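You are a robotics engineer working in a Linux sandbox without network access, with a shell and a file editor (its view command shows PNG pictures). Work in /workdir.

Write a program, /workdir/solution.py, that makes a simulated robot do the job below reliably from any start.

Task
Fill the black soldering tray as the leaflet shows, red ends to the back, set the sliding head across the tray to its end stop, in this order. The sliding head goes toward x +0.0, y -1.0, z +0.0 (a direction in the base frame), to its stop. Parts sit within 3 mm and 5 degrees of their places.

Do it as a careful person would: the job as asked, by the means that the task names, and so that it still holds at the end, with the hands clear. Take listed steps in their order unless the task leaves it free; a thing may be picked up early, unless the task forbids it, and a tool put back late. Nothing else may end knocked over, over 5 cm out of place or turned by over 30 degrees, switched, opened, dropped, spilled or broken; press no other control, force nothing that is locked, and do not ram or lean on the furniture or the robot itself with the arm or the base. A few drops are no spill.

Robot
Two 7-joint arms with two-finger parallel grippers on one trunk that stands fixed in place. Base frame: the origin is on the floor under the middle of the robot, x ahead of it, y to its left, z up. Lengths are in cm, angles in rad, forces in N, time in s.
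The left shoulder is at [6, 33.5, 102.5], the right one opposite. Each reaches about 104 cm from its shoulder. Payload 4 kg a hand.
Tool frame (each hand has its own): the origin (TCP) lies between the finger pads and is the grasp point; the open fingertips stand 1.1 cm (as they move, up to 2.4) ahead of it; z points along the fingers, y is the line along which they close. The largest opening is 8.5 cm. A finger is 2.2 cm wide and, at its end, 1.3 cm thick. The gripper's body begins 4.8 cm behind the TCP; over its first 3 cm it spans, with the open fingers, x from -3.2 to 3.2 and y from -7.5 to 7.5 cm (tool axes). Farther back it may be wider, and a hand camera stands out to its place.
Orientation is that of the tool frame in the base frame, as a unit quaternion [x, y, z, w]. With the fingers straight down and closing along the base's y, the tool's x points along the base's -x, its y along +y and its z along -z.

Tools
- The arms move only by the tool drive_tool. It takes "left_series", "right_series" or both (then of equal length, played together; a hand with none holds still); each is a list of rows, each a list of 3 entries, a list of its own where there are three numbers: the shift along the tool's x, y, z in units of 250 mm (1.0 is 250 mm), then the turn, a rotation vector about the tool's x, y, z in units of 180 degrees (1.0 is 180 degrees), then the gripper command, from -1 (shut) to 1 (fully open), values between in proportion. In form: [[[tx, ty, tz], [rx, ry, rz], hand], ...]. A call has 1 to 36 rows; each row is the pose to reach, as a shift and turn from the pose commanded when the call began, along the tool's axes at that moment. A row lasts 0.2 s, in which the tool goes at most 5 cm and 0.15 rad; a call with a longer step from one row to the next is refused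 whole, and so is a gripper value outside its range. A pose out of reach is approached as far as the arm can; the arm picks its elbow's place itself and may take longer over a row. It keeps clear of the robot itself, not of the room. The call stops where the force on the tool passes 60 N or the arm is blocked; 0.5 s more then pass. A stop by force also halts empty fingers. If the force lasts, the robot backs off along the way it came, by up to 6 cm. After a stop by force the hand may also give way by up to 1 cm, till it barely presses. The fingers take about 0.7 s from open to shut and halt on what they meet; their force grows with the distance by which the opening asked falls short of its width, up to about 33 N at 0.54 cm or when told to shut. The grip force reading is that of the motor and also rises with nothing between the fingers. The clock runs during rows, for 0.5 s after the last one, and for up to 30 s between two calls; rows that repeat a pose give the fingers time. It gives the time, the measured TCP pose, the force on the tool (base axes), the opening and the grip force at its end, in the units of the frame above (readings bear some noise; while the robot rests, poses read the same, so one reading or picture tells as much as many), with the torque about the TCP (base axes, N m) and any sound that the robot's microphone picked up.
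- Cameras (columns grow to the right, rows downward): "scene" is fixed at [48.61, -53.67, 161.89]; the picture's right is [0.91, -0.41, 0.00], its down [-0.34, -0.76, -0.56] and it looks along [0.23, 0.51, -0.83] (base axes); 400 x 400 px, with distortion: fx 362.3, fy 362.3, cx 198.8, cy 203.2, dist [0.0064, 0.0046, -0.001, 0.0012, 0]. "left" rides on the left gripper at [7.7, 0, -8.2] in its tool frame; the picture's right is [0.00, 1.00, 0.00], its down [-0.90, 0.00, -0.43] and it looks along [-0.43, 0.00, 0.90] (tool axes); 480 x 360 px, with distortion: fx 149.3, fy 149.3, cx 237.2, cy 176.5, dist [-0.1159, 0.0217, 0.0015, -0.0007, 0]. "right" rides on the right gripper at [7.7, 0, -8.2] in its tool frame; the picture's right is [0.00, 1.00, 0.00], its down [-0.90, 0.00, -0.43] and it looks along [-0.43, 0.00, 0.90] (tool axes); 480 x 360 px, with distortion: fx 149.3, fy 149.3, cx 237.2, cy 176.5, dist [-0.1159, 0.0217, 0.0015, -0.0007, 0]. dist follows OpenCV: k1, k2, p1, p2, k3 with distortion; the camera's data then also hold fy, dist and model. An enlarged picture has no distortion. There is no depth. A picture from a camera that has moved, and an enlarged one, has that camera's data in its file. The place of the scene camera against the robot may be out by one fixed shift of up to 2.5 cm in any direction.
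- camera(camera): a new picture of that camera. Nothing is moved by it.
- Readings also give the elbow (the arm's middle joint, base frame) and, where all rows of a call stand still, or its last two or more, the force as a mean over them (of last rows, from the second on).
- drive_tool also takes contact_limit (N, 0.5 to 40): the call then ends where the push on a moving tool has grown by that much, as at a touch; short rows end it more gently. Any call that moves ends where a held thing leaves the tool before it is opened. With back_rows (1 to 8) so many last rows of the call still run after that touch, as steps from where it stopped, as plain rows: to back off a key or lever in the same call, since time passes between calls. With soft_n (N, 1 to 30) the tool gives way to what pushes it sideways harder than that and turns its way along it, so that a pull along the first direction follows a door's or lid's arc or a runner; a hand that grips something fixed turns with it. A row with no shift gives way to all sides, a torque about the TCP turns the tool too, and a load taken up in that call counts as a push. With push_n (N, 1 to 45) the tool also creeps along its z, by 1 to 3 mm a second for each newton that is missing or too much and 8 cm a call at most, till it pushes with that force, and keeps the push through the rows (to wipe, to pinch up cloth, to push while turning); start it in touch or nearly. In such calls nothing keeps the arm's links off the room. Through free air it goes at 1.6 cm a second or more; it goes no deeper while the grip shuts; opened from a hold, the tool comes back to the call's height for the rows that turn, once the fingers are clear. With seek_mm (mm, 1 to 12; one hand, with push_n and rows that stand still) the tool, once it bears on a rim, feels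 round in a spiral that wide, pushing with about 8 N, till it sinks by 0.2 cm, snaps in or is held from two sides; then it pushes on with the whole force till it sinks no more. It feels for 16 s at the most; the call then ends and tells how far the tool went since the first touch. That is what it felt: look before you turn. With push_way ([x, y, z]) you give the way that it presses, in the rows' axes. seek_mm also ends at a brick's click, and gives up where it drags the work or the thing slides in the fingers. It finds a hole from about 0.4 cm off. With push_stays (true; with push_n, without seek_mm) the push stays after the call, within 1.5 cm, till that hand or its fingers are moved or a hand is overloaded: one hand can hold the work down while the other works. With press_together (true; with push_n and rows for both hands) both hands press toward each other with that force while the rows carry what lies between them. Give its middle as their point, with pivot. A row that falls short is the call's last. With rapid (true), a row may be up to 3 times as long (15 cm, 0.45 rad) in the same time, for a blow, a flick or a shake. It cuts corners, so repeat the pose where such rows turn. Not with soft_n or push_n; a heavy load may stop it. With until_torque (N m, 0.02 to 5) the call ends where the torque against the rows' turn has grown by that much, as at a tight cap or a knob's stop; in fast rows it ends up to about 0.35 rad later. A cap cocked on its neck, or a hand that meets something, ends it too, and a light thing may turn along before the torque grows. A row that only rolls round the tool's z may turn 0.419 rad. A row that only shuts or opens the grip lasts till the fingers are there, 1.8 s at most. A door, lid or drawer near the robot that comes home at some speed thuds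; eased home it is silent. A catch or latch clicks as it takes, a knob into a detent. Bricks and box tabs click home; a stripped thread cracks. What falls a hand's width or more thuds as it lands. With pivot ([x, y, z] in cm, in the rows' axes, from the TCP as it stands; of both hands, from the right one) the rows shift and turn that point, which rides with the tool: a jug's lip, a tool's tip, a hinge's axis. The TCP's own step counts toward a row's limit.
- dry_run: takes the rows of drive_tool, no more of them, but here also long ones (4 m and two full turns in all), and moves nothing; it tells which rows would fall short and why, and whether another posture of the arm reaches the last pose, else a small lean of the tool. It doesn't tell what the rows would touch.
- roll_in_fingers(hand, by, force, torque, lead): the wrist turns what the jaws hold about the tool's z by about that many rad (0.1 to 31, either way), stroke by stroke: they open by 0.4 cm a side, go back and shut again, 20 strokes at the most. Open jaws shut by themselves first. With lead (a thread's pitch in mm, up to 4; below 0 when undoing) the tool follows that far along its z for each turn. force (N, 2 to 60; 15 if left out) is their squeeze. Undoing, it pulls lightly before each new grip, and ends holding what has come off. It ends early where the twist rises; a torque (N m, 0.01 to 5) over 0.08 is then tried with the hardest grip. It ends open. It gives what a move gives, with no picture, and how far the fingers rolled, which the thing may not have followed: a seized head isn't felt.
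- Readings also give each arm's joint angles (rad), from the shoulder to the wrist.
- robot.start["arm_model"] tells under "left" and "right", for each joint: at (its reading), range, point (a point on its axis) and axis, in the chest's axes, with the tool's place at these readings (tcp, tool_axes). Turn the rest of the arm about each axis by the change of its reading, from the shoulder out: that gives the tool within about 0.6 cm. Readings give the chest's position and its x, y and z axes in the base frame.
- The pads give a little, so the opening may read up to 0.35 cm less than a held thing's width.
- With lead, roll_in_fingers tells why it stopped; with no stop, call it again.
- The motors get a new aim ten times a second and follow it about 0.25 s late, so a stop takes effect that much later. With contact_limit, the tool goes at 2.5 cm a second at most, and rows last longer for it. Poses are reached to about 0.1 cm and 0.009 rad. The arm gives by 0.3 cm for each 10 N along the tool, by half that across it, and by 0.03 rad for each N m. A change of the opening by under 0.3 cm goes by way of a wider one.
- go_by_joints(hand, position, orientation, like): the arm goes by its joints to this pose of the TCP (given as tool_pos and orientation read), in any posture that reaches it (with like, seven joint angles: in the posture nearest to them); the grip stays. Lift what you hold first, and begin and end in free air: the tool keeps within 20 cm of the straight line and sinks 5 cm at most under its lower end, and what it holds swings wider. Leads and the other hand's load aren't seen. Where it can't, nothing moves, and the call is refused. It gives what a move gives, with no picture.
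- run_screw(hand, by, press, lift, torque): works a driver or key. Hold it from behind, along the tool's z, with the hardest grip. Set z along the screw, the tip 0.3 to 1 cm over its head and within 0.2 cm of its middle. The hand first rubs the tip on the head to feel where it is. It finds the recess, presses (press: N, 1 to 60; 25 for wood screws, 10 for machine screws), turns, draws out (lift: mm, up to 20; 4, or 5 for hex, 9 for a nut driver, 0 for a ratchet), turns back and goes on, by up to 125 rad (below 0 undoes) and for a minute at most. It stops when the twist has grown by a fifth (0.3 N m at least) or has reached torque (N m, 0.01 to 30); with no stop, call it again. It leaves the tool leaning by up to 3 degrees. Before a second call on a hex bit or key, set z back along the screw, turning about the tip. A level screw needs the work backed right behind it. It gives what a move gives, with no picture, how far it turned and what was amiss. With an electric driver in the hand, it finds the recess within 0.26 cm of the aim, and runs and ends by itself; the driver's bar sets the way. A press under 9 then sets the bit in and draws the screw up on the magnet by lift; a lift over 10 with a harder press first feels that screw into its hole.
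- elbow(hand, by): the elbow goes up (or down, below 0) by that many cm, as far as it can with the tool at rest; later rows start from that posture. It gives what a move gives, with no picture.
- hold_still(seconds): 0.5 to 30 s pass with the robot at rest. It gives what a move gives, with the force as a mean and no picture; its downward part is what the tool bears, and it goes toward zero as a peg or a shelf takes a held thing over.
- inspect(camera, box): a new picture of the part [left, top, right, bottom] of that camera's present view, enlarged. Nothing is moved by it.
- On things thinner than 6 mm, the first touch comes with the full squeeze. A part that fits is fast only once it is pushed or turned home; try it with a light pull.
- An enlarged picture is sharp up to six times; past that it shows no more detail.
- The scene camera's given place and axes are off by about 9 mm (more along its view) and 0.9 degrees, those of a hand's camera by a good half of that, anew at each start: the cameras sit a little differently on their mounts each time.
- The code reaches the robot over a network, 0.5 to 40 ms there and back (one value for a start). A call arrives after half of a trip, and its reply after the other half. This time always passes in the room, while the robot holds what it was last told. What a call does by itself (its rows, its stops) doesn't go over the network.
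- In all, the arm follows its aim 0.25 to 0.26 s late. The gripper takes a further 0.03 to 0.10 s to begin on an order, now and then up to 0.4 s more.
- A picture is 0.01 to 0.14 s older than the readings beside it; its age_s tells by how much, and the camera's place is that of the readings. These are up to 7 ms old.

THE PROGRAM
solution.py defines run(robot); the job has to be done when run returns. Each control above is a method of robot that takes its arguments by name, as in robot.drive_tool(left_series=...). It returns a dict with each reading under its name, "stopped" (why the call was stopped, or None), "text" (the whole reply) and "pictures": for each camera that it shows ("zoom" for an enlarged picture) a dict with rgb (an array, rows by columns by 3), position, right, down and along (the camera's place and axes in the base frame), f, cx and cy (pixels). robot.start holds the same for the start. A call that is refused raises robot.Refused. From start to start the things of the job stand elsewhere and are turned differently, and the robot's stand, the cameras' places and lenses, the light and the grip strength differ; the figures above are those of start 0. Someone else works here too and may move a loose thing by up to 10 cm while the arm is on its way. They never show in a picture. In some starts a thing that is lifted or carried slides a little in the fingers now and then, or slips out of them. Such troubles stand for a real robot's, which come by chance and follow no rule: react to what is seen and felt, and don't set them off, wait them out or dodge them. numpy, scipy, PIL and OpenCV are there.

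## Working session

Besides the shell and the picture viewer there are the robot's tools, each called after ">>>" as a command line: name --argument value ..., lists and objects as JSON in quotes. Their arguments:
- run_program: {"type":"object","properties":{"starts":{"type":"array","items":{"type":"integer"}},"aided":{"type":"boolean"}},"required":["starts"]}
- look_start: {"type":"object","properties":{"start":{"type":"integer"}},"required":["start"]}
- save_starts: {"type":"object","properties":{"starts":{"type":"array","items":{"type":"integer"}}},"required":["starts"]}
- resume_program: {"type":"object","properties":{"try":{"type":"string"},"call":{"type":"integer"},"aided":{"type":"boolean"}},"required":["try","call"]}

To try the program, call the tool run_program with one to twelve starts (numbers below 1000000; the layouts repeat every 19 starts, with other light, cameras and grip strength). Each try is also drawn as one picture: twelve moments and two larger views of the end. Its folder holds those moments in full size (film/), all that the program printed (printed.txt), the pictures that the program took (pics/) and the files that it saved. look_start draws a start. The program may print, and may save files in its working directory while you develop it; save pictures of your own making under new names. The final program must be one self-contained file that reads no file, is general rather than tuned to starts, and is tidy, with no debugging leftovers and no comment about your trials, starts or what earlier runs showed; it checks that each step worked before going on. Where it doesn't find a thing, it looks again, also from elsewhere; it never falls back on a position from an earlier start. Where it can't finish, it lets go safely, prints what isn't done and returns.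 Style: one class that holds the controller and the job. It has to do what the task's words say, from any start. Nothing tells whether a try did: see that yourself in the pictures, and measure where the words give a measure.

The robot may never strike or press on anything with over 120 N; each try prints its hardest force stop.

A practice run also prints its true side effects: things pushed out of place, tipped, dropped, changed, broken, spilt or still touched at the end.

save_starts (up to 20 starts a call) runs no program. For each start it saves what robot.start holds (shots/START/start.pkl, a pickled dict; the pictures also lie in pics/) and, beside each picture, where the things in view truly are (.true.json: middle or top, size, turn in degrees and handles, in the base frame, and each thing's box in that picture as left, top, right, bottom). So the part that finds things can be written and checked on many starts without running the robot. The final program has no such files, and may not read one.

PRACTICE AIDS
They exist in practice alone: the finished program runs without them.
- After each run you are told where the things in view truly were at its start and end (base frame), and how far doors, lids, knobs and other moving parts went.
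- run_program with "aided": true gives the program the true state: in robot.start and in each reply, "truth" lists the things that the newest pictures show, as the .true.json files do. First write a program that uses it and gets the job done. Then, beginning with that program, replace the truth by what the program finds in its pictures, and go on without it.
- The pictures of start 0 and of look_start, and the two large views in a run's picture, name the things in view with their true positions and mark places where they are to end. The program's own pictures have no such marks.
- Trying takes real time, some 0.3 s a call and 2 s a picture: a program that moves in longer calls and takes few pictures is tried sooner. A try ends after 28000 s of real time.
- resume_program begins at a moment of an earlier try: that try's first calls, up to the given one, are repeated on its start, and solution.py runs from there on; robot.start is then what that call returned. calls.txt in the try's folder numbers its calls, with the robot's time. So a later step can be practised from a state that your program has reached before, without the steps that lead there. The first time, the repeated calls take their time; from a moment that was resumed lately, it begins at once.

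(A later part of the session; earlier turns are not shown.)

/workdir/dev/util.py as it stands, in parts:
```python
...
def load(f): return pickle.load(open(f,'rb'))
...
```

View /workdir/dev/review/a.png

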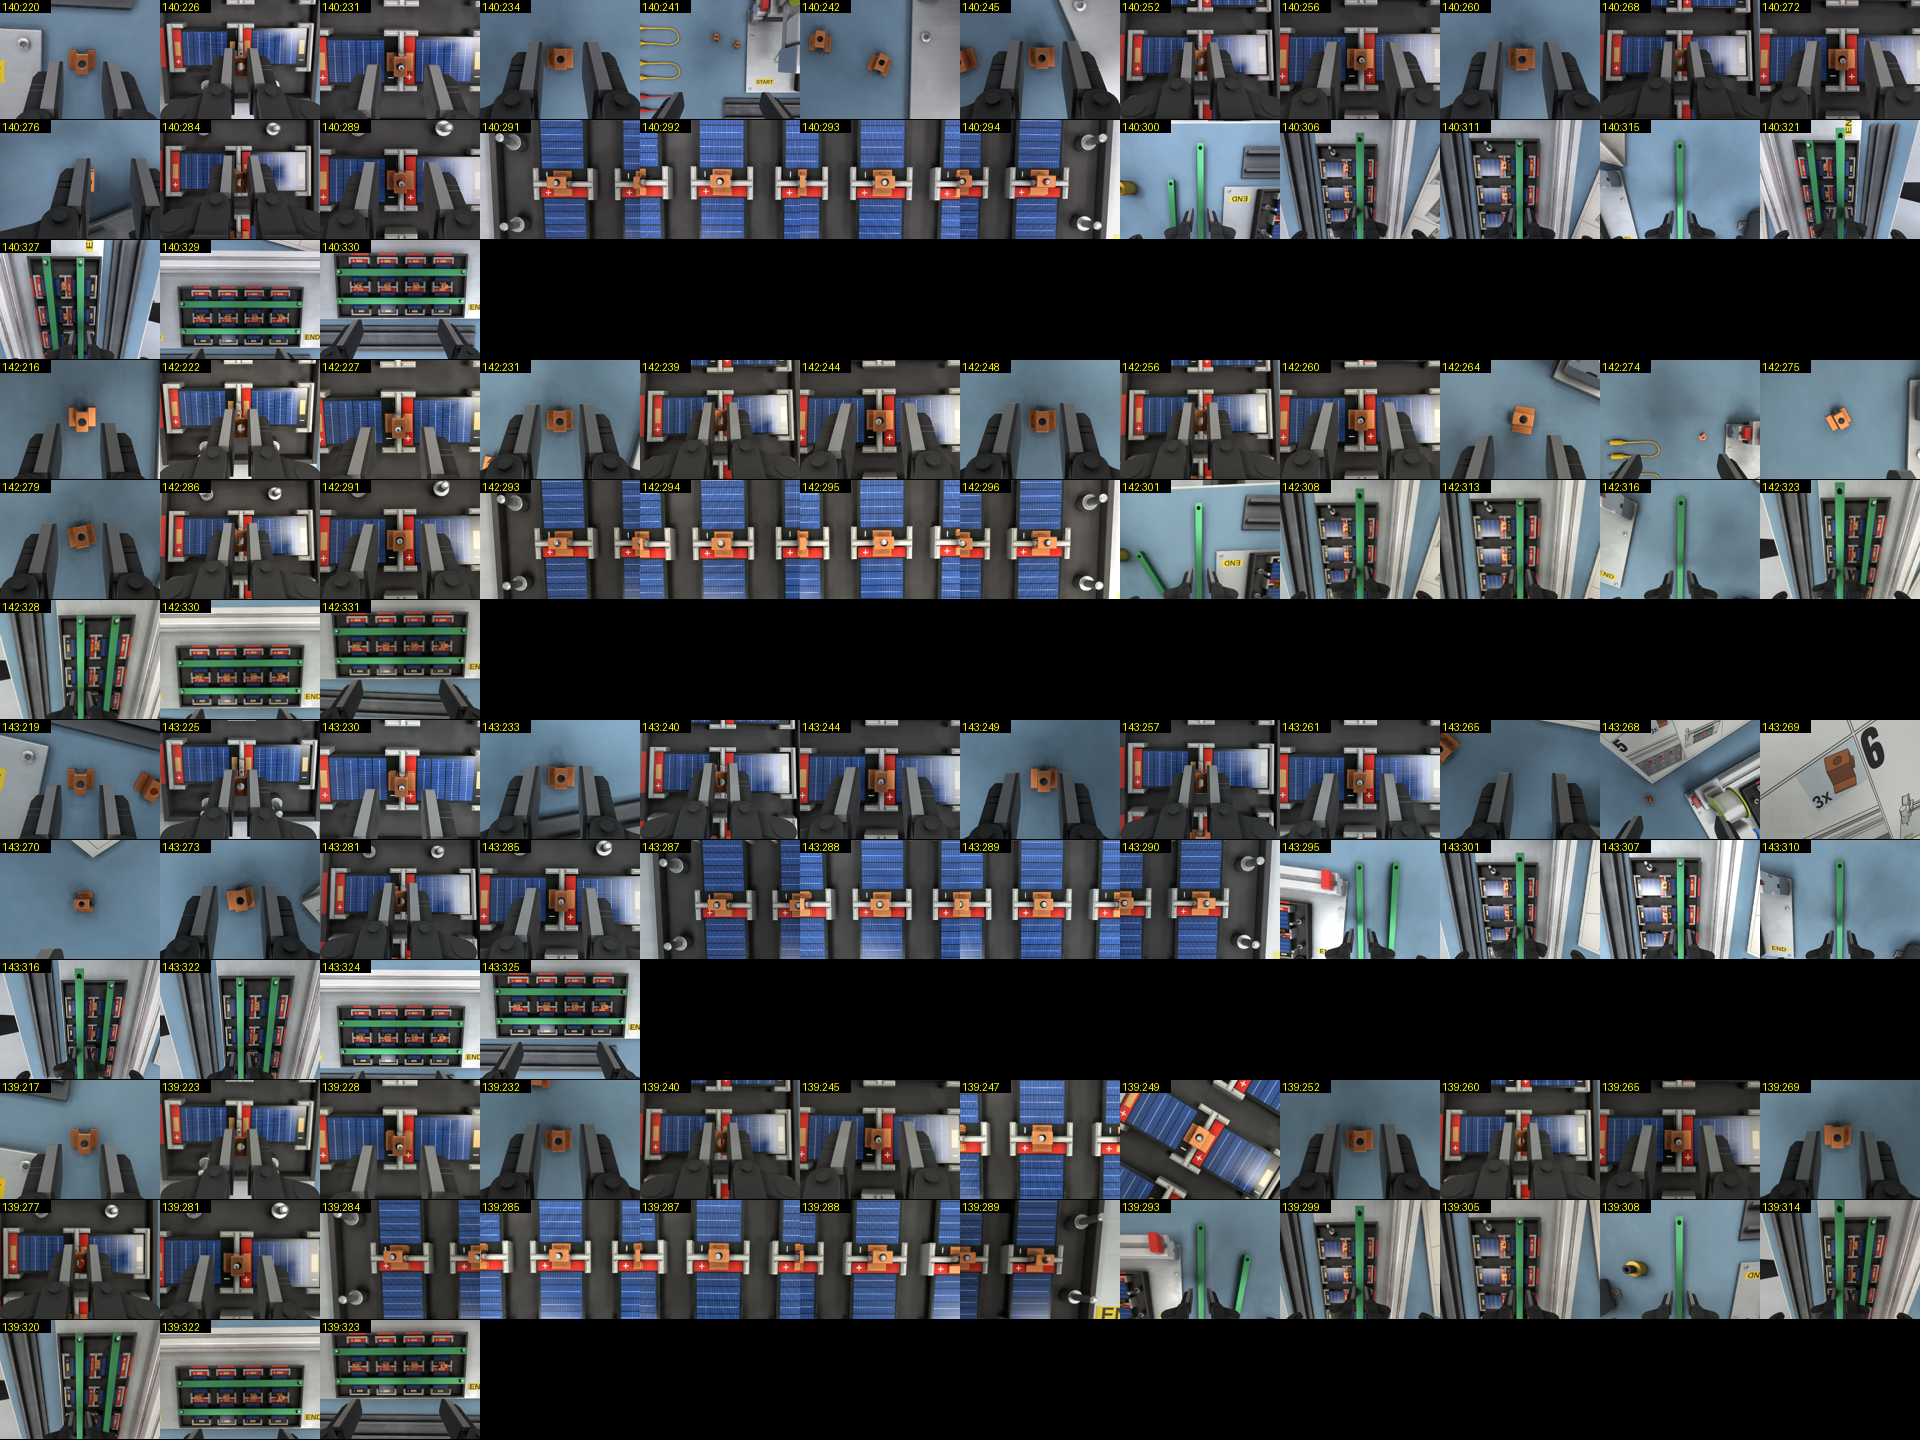

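View /workdir/dev/review/b.png

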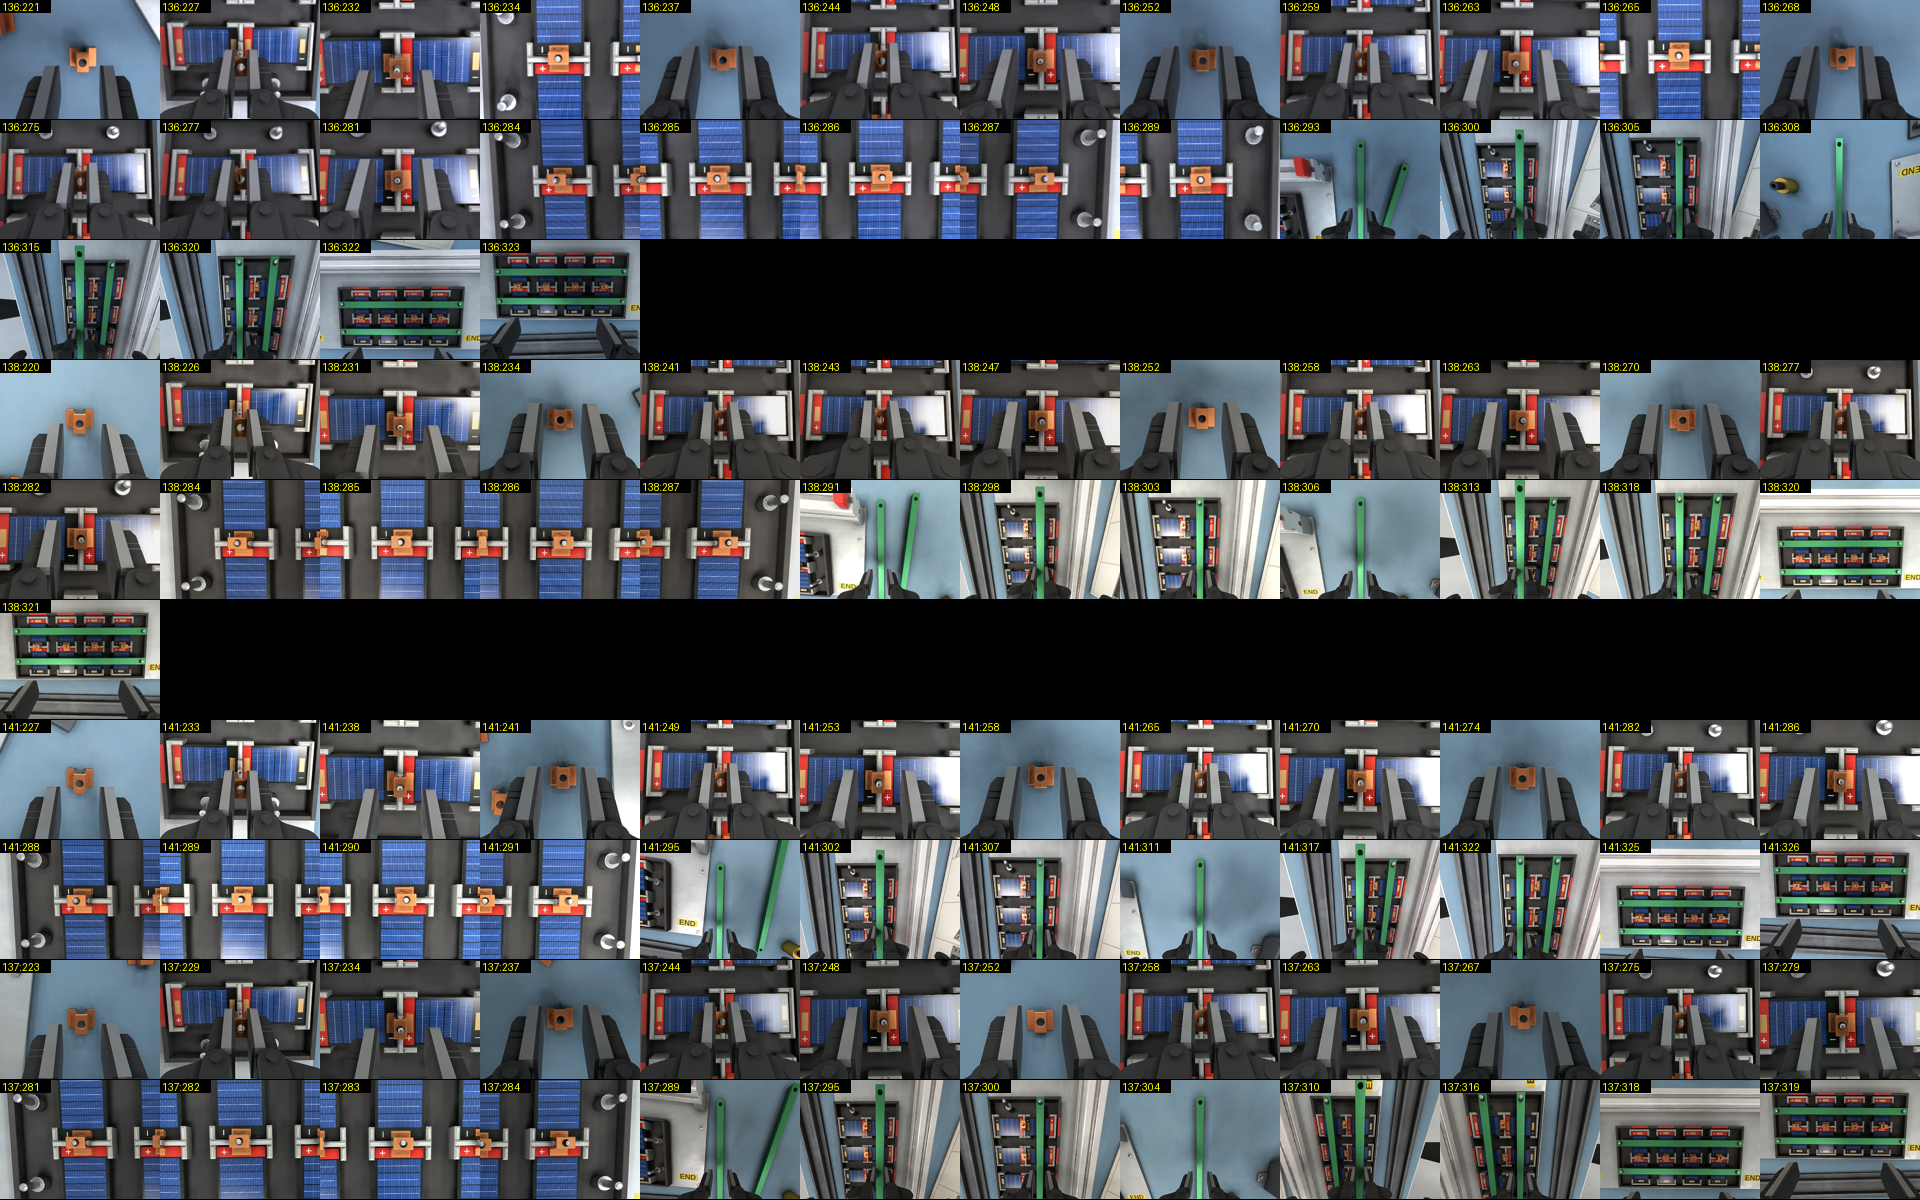

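```bash
cd /workdir && cat > dev/lost.py <<'EOF'
import glob, os, json
import numpy as np
for s, pic in [(133,214),(133,226),(134,220),(134,229),(134,247),(135,233),(135,356),(135,366),(140,234),(140,245),(144,277),(144,284)]:
    run=f'runs/058_start{s}'
    files=sorted(glob.glob(run+'/pics/*_zoom.png'))
    idx=[int(os.path.basename(f)[:3]) for f in files].index(pic)
    calls=[l.split() for l in open(run+'/calls.txt')]
    ins=[k for k,c in enumerate(calls) if c[3]=='inspect']
    a,b=ins[idx],ins[idx+1]
    t=[float(c[1]) for c in calls[a:b+1]]
    j=json.load(open(files[idx][:-4]+'.json'))
    print(s,pic,'call',a+1,'durations',np.round(np.diff(t),1), 'cam',np.round(j.get('position'),1))
EOF
python dev/lost.py; sed -n 772,792p solution.py; sed -n 835,840p solution.py; sed -n 916,934p solution.py; sed -n 399,490p solution.py; ls runs | tail -80 | tr '\n' ' '
```

```text
133 214 call 180 durations [4.3 0.9 1.  2.3 2.  0. ] cam [80.4 28.5 90.8]
133 226 call 191 durations [4.3 0.9 2.4 8.2 1.  0. ] cam [64.5 29.3 90.8]
134 220 call 185 durations [4.3 1.1 1.9 2.2 0. ] cam [72.8 29.6 91. ]
134 229 call 194 durations [4.3 0.9 2.3 3.  2.  0. ] cam [69.6 30.6 90.8]
134 247 call 210 durations [4.3 0.9 2.3 8.7 0.9 0. ] cam [77.6 32.2 90.8]
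135 233 call 197 durations [4.3 0.9 2.3 5.  2.4 0. ] cam [75. 37. 92.]
135 356 call 311 durations [4.2 1.1 2.3 1.9 0. ] cam [ 70.4 -38.3  90.4]
135 366 call 321 durations [4.2 1.2 2.3 5.3 0.9 0. ] cam [ 58.5 -37.4  90.3]
140 234 call 197 durations [4.2 0.9 1.  2.3 1.7 0. ] cam [73.6 35.2 91.9]
140 245 call 207 durations [4.2 0.9 2.3 8.6 0.9 0. ] cam [76.8 28.2 91.8]
144 277 call 236 durations [2.4 0.9 1.4 2.7 2.4 0. ] cam [96.1 24.  92.1]
144 284 call 242 durations [4.2 1.1 2.4 6.  3.2 0. ] cam [95.6 26.8 91.7]
    def reading(self, hand):
        return frame(self.state[f"{hand}_tool_pos"], Rotation.from_quat(self.state[f"{hand}_orientation"]).as_rotvec())

    def here(self):
        return self.tool[self.hand]

    def opening(self):
        return float(np.clip(self.state[f"{self.hand}_gripper_width"], 0, FULL_OPENING))

    def arrive(self, aim):
        """Take in a move's result. The arm is steadier than its readings, so they only nudge the known pose."""
        hand, reading = self.hand, self.reading(self.hand)
        arrived = not self.state["stopped"] and distance(reading, aim) < .7 and angle(reading, aim) < 3
        self.averaged[hand] = min(self.averaged[hand] + 1, 15) if arrived else 1
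        nudge = twist(inv(aim) @ reading) / self.averaged[hand]
        self.tool[hand] = aim @ frame(nudge[:3], nudge[3:])
        if self.held and self.opening() < self.held.narrowest:
            self.held = None
            raise Mishap("a part slipped out of the fingers")
        return arrived

    def set_opening(self, opening):
        if opening != self.asked[self.hand] or abs(opening - self.opening()) > .3:
            self.asked[self.hand] = opening
            self.drive([self.here()])

    def home_pose(self):
    def withdraw(self):
        """Feel the way up into the open, if the hand is down among things."""
        if self.room(self.here(), CLUTTER) < 1:
            places = [shifted(self.here(), (0, 0, 3.8)), self.here() @ frame((0, 0, -4.5))]
            self.feel([(max(places, key=lambda place: min(1, self.room(place, MACHINE))), .5)], 12)

    def travel(self, goal):
        """Go to a pose; an arm that is twisted or gets stuck is brought back into its usual posture first."""
        if (self.held or not self.is_twisted()) and self.drive(self.route(goal)):
            return
        self.withdraw()
        self.drive(self.route(shifted(self.here(), (self.home_pose() - self.here())[:3, 3])))
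        if distance(self.here(), self.home_pose()) < 8:
            self.untwist()
        if not self.drive(self.route(goal)):
            raise Mishap("the arm did not get through")

    # ------------------------------------------------------------ looking

def footing(link, yaw=0.0):
    """A level frame under a link, given in the link's own frame, and the link's corners in that level frame."""
    corners = np.vstack([skin(box, np.inf) for box in LINK.boxes])
    level = inv(link.pose) @ flat((*link.pose[:2, 3], carry(link.pose, corners)[:, 2].min()), yaw)
    return level, carry(inv(level), corners)


def sweeps(link):
    """Ways to set one finger of the wide-open hand behind a link, to sweep it out of a corner."""
    level, ways = footing(link)[0], []
    aside, tip = FULL_OPENING / 2 - 1 - .3 * is_tumbled(link), fingertip(FULL_OPENING)
    for yaw, lean, side in product(range(0, 360, 10), range(10, 51, 2), (1, -1)):
        turn = leaning((0, 0, 0), yaw, lean)
        x, y, _ = carry(turn, (-.6, side * aside, tip - .3))
        tool = level @ shifted(turn, (-x, -y, .17 - carry(turn, (-1.1, 0, tip))[2]))
        ways.append(Record(tool=tool, width=None, opening=FULL_OPENING, bite=.35, up=level[:3, 2],
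                           cost=8 + lean / 20 + 22 * is_tumbled(link), sweep=-2.7 * side * tool[:3, 1],
                           stages=(7.6, 6.4, 4.8, 2.4)))
    return ways


def nudges(panel):
    """Ways to set one finger of the wide-open hand beside a panel's raised edge, to push it off its perch."""
    side, ways = np.sign(panel.pose[2, 1]), []
    level = inv(panel.pose) @ flat(panel.pose[:3, 3], heading(panel.pose))
    for yaw, lean, slide in product((0, 180), range(0, 41, 10), (0, .8, -.8)):
        turn = leaning((0, 0, 0), yaw, lean)
        edge = carry(inv(level), (slide, side * PANEL.bounds[3], 0))
        tip = edge + (0, side * (.45 - FULL_OPENING / 2), -.55)
        tool = level @ shifted(turn, tip - carry(turn, (-lean / 40, 0, fingertip(FULL_OPENING))))
        ways.append(Record(tool=tool, width=None, opening=FULL_OPENING, bite=.25, up=level[:3, 2],
                           cost=11 + lean / 20 + abs(slide), sweep=(0, -.5 * side, 0), stages=(7.6, 6.4, 5.5)))
    return ways


def square_grasps(link):
    """Ways to pinch a link that has fallen over, by its ends or, clear of its feet, by its walls."""
    yaws, ways = [a + b for a in (0, 180) for b in (0, 12, -12, 24, -24)], []
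    for axis, half in ((0, .7), (1, .42)):
        x, y, z = link.pose[:3, axis]
        if abs(z) > .45 or axis == 1 and link.pose[2, 2] < -.6:
            continue
        level, corners = footing(link, np.degrees(np.arctan2(-x, y)))
        for grasp in grasps((-.7, .7, -half, half, 0, corners[:, 2].max()), (.2,), yaws, ROLLS, best_lean=0):
            tool = level @ grasp.tool
            pad = carry(tool, [(x, 0, fingertip(2 * half) - back) for x, back in product((1.1, -1.1), (0, 1.5))])
            lift = max(0, -.5 - pad[:, 2].min()) * axis
            if lift < .8:
                grasp.tool, grasp.up, grasp.cost = shifted(tool, (0, 0, lift)), level[:3, 2], 2 + grasp.cost
                grasp.opening = round(grasp.opening + .9 * axis, 1)
                ways.append(grasp)
    return ways


def rough_grasps(link):
    """Ways to pinch a link that has fallen over from any side, however it will then sit in the fingers."""
    ways = []
    for yaw in range(0, 180, 15):
        level, corners = footing(link, yaw)
        low, high = corners.min(0), corners.max(0)
        half, middle = (high - low) / 2, (high + low) / 2 * (1, 1, 0)
        for grasp in grasps((-half[0], half[0], -half[1], half[1], 0, high[2]), (.2, .65), (0, 180), best_lean=0):
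            grasp.tool, grasp.up = level @ shifted(grasp.tool, middle), level[:3, 2]
            grasp.cost += 3 + 4 * half[1]
            ways.append(grasp)
    return ways


def ways_to_take(part):
    """The grasps that may suit a part as it lies, the best first."""
    ways = part.model.grasps + (sweeps(part) if part.model is LINK else [])
    ways += square_grasps(part) + rough_grasps(part) if is_tumbled(part) else []
    ways += nudges(part) if is_perched(part) else []
    return sorted(ways, key=lambda grasp: grasp.cost)


def set_down(place, model, hold, width):
    """How to leave a held part at a place: the tool's pose, and the tilt and the fall that the hand cannot spare it."""
    tool = place @ inv(hold)
    steepest = 50 if tool[2, 0] > 0 or model is PANEL and tool[2, 2] > 0 else 30
    excess = max(0, np.arccos(np.clip(-tool[2, 2], -1, 1)) - np.radians(steepest))
    tool = frame(place[:3, 3], unit(np.cross(tool[:3, 2], (0, 0, -1))) * excess) @ frame(-place[:3, 3]) @ tool
    lowest = carry(tool @ hold, skin(model.bounds, np.inf))[:, 2].min()
    fall = max(0, lowest - carry(tool, gripper_skin(round(width, 1)))[:, 2].min())
    return shifted(tool, (0, 0, place[2, 3] + model.bounds[4] - lowest + fall)), np.degrees(excess), fall


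def crowding(room):
    """What it costs to grasp with so little room."""
    return 8 * max(0, .9 - room) + 25 * max(0, .2 - room)


043_start115 043_start116 043_start117 043_start118 043_start119 043_start120 043_start121 043_start122 044_start21 044_start22 044_start24 044_start26 044_start28 044_start30 044_start32 044_start35 045_start21 045_start23 045_start24 045_start25 045_start27 045_start29 045_start31 045_start33 046_start21 046_start22 046_start23 046_start24 046_start25 046_start26 046_start27 046_start28 047_start21 047_start22 047_start23 047_start24 048_start23 049_start23 050_start21 051_start21 051_start22 051_start23 051_start24 051_start25 051_start26 052_start123 052_start124 052_start125 052_start126 052_start127 052_start128 052_start129 052_start130 052_start131 052_start132 053_start27 053_start28 053_start29 053_start30 053_start31 053_start32 054_start27 055_start29 056_start33 056_start34 056_start35 057_start36 057_start37 058_start133 058_start134 058_start135 058_start136 058_start137 058_start138 058_start139 058_start140 058_start141 058_start142 058_start143 058_start144 
```

```bash
cd /workdir && ls dev dev/src; cat dev/build.py 2>/dev/null | head -80; for r in 043 052; do echo == $r; for d in runs/${r}_start*; do echo "$d: $(wc -l < $d/calls.txt) calls; $(grep -ci 'slip\|left the\|could not be gripped\|lost' $d/printed.txt)"; grep -i 'slip\|left the\|could not be gripped\|lost' $d/printed.txt | head -5; done; done
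```

```text
dev:
base.py
build.sh
core.py
edge.py
final_candidate_043.py
final_candidate_058.py
fing.py
fit_tray.py
he.py
lg.sh
lg2.sh
lg3.sh
lg4.sh
lg5.sh
lib.py
lost.py
mont.py
mounts1.pkl
review
sheet.py
sheet2.py
src
src_042_backup
src_045_backup
src_047_backup
src_052_backup
src_058_backup
t_bars.py
t_chaos.py
t_drop.py
t_flip.py
t_full.py
t_head.py
t_ins.py
t_prec.py
t_probe.py
t_scale.py
t_survey.py
t_tilt.py
t_x.py
tail.py
tally.py
util.py

dev/src:
a_geometry.py
b_models.py
c_vision.py
d_robot.py
e_job.py
z_run.py
== 043
runs/043_start100: 311 calls; 0
runs/043_start112: 303 calls; 0
runs/043_start113: 288 calls; 0
runs/043_start114: 328 calls; 0
runs/043_start115: 284 calls; 0
runs/043_start116: 314 calls; 0
runs/043_start117: 284 calls; 0
runs/043_start118: 295 calls; 0
runs/043_start119: 303 calls; 0
runs/043_start120: 291 calls; 0
runs/043_start121: 299 calls; 0
runs/043_start122: 307 calls; 0
== 052
runs/052_start123: 305 calls; 0
runs/052_start124: 338 calls; 0
runs/052_start125: 301 calls; 0
runs/052_start126: 306 calls; 0
runs/052_start127: 316 calls; 0
runs/052_start128: 297 calls; 0
runs/052_start129: 553 calls; 0
runs/052_start130: 303 calls; 0
runs/052_start131: 334 calls; 0
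runs/052_start132: 305 calls; 0
```

```bash
cd /workdir && cat dev/build.sh; grep -n "except .* as " solution.py; grep -n -A3 "except Mishap as mishap" dev/src/e_job.py; python - <<'EOF'
import ast
src=open('solution.py').read(); tree=ast.parse(src)
for fn in ast.walk(tree):
    if isinstance(fn,(ast.FunctionDef,)):
        loads={n.id for n in ast.walk(fn) if isinstance(n,ast.Name) and isinstance(n.ctx,ast.Load)}
        stores={n.id for n in ast.walk(fn) if isinstance(n,ast.Name) and isinstance(n.ctx,ast.Store)}
        stores|={n.name for n in ast.walk(fn) if isinstance(n,ast.ExceptHandler) and n.name}
        args={a.arg for a in fn.args.args}-{'self'}
        un=(stores|args)-loads-{'_'}
        if un: print(fn.name,fn.lineno,un)
EOF
```

```text
#!/bin/bash
# build.sh [test file]: with a test file, appends the logging tail; without, strips the notes
cd /workdir
if [ -n "$1" ]; then cat dev/src/[a-y]_*.py dev/tail.py dev/$1 > solution.py; else cat dev/src/*.py | grep -vE '^\s*self\.note\(' > solution.py; fi
python3 -m py_compile solution.py && wc -l solution.py
796:        except self.robot.Refused as refusal:
1493:            except Mishap as mishap:
1563:            except Mishap as mishap:
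1578:        except Mishap as mishap:
482:            except Mishap as mishap:
483-                self.note("MISHAP", mishap)
484-                self.sought = self.here()
485-                self.withdraw()
--
554:            except Mishap as mishap:
555-                print(f"While clearing up, {mishap}.")
556-
557-    def run(self):
--
569:        except Mishap as mishap:
570-            missing = ", ".join(slot.model.name for slot in self.slots if not slot.filled) or "none"
571-            print(f"Not done: {mishap}. Parts not in place: {missing}. The head is not at its stop.")
572-            if self.tray is not None:
fill 1479 {'mishap'}
```

```bash
cd /workdir && sed -i '1493s/except Mishap as mishap:/except Mishap:/' solution.py && python3 -m py_compile solution.py && diff solution.py dev/final_candidate_058.py; cp solution.py dev/final_candidate_059.py; md5sum solution.py
```

```text
1493c1493
<             except Mishap:
---
>             except Mishap as mishap:
8873c8fd0de3d108c68c4112fac44040  solution.py
```

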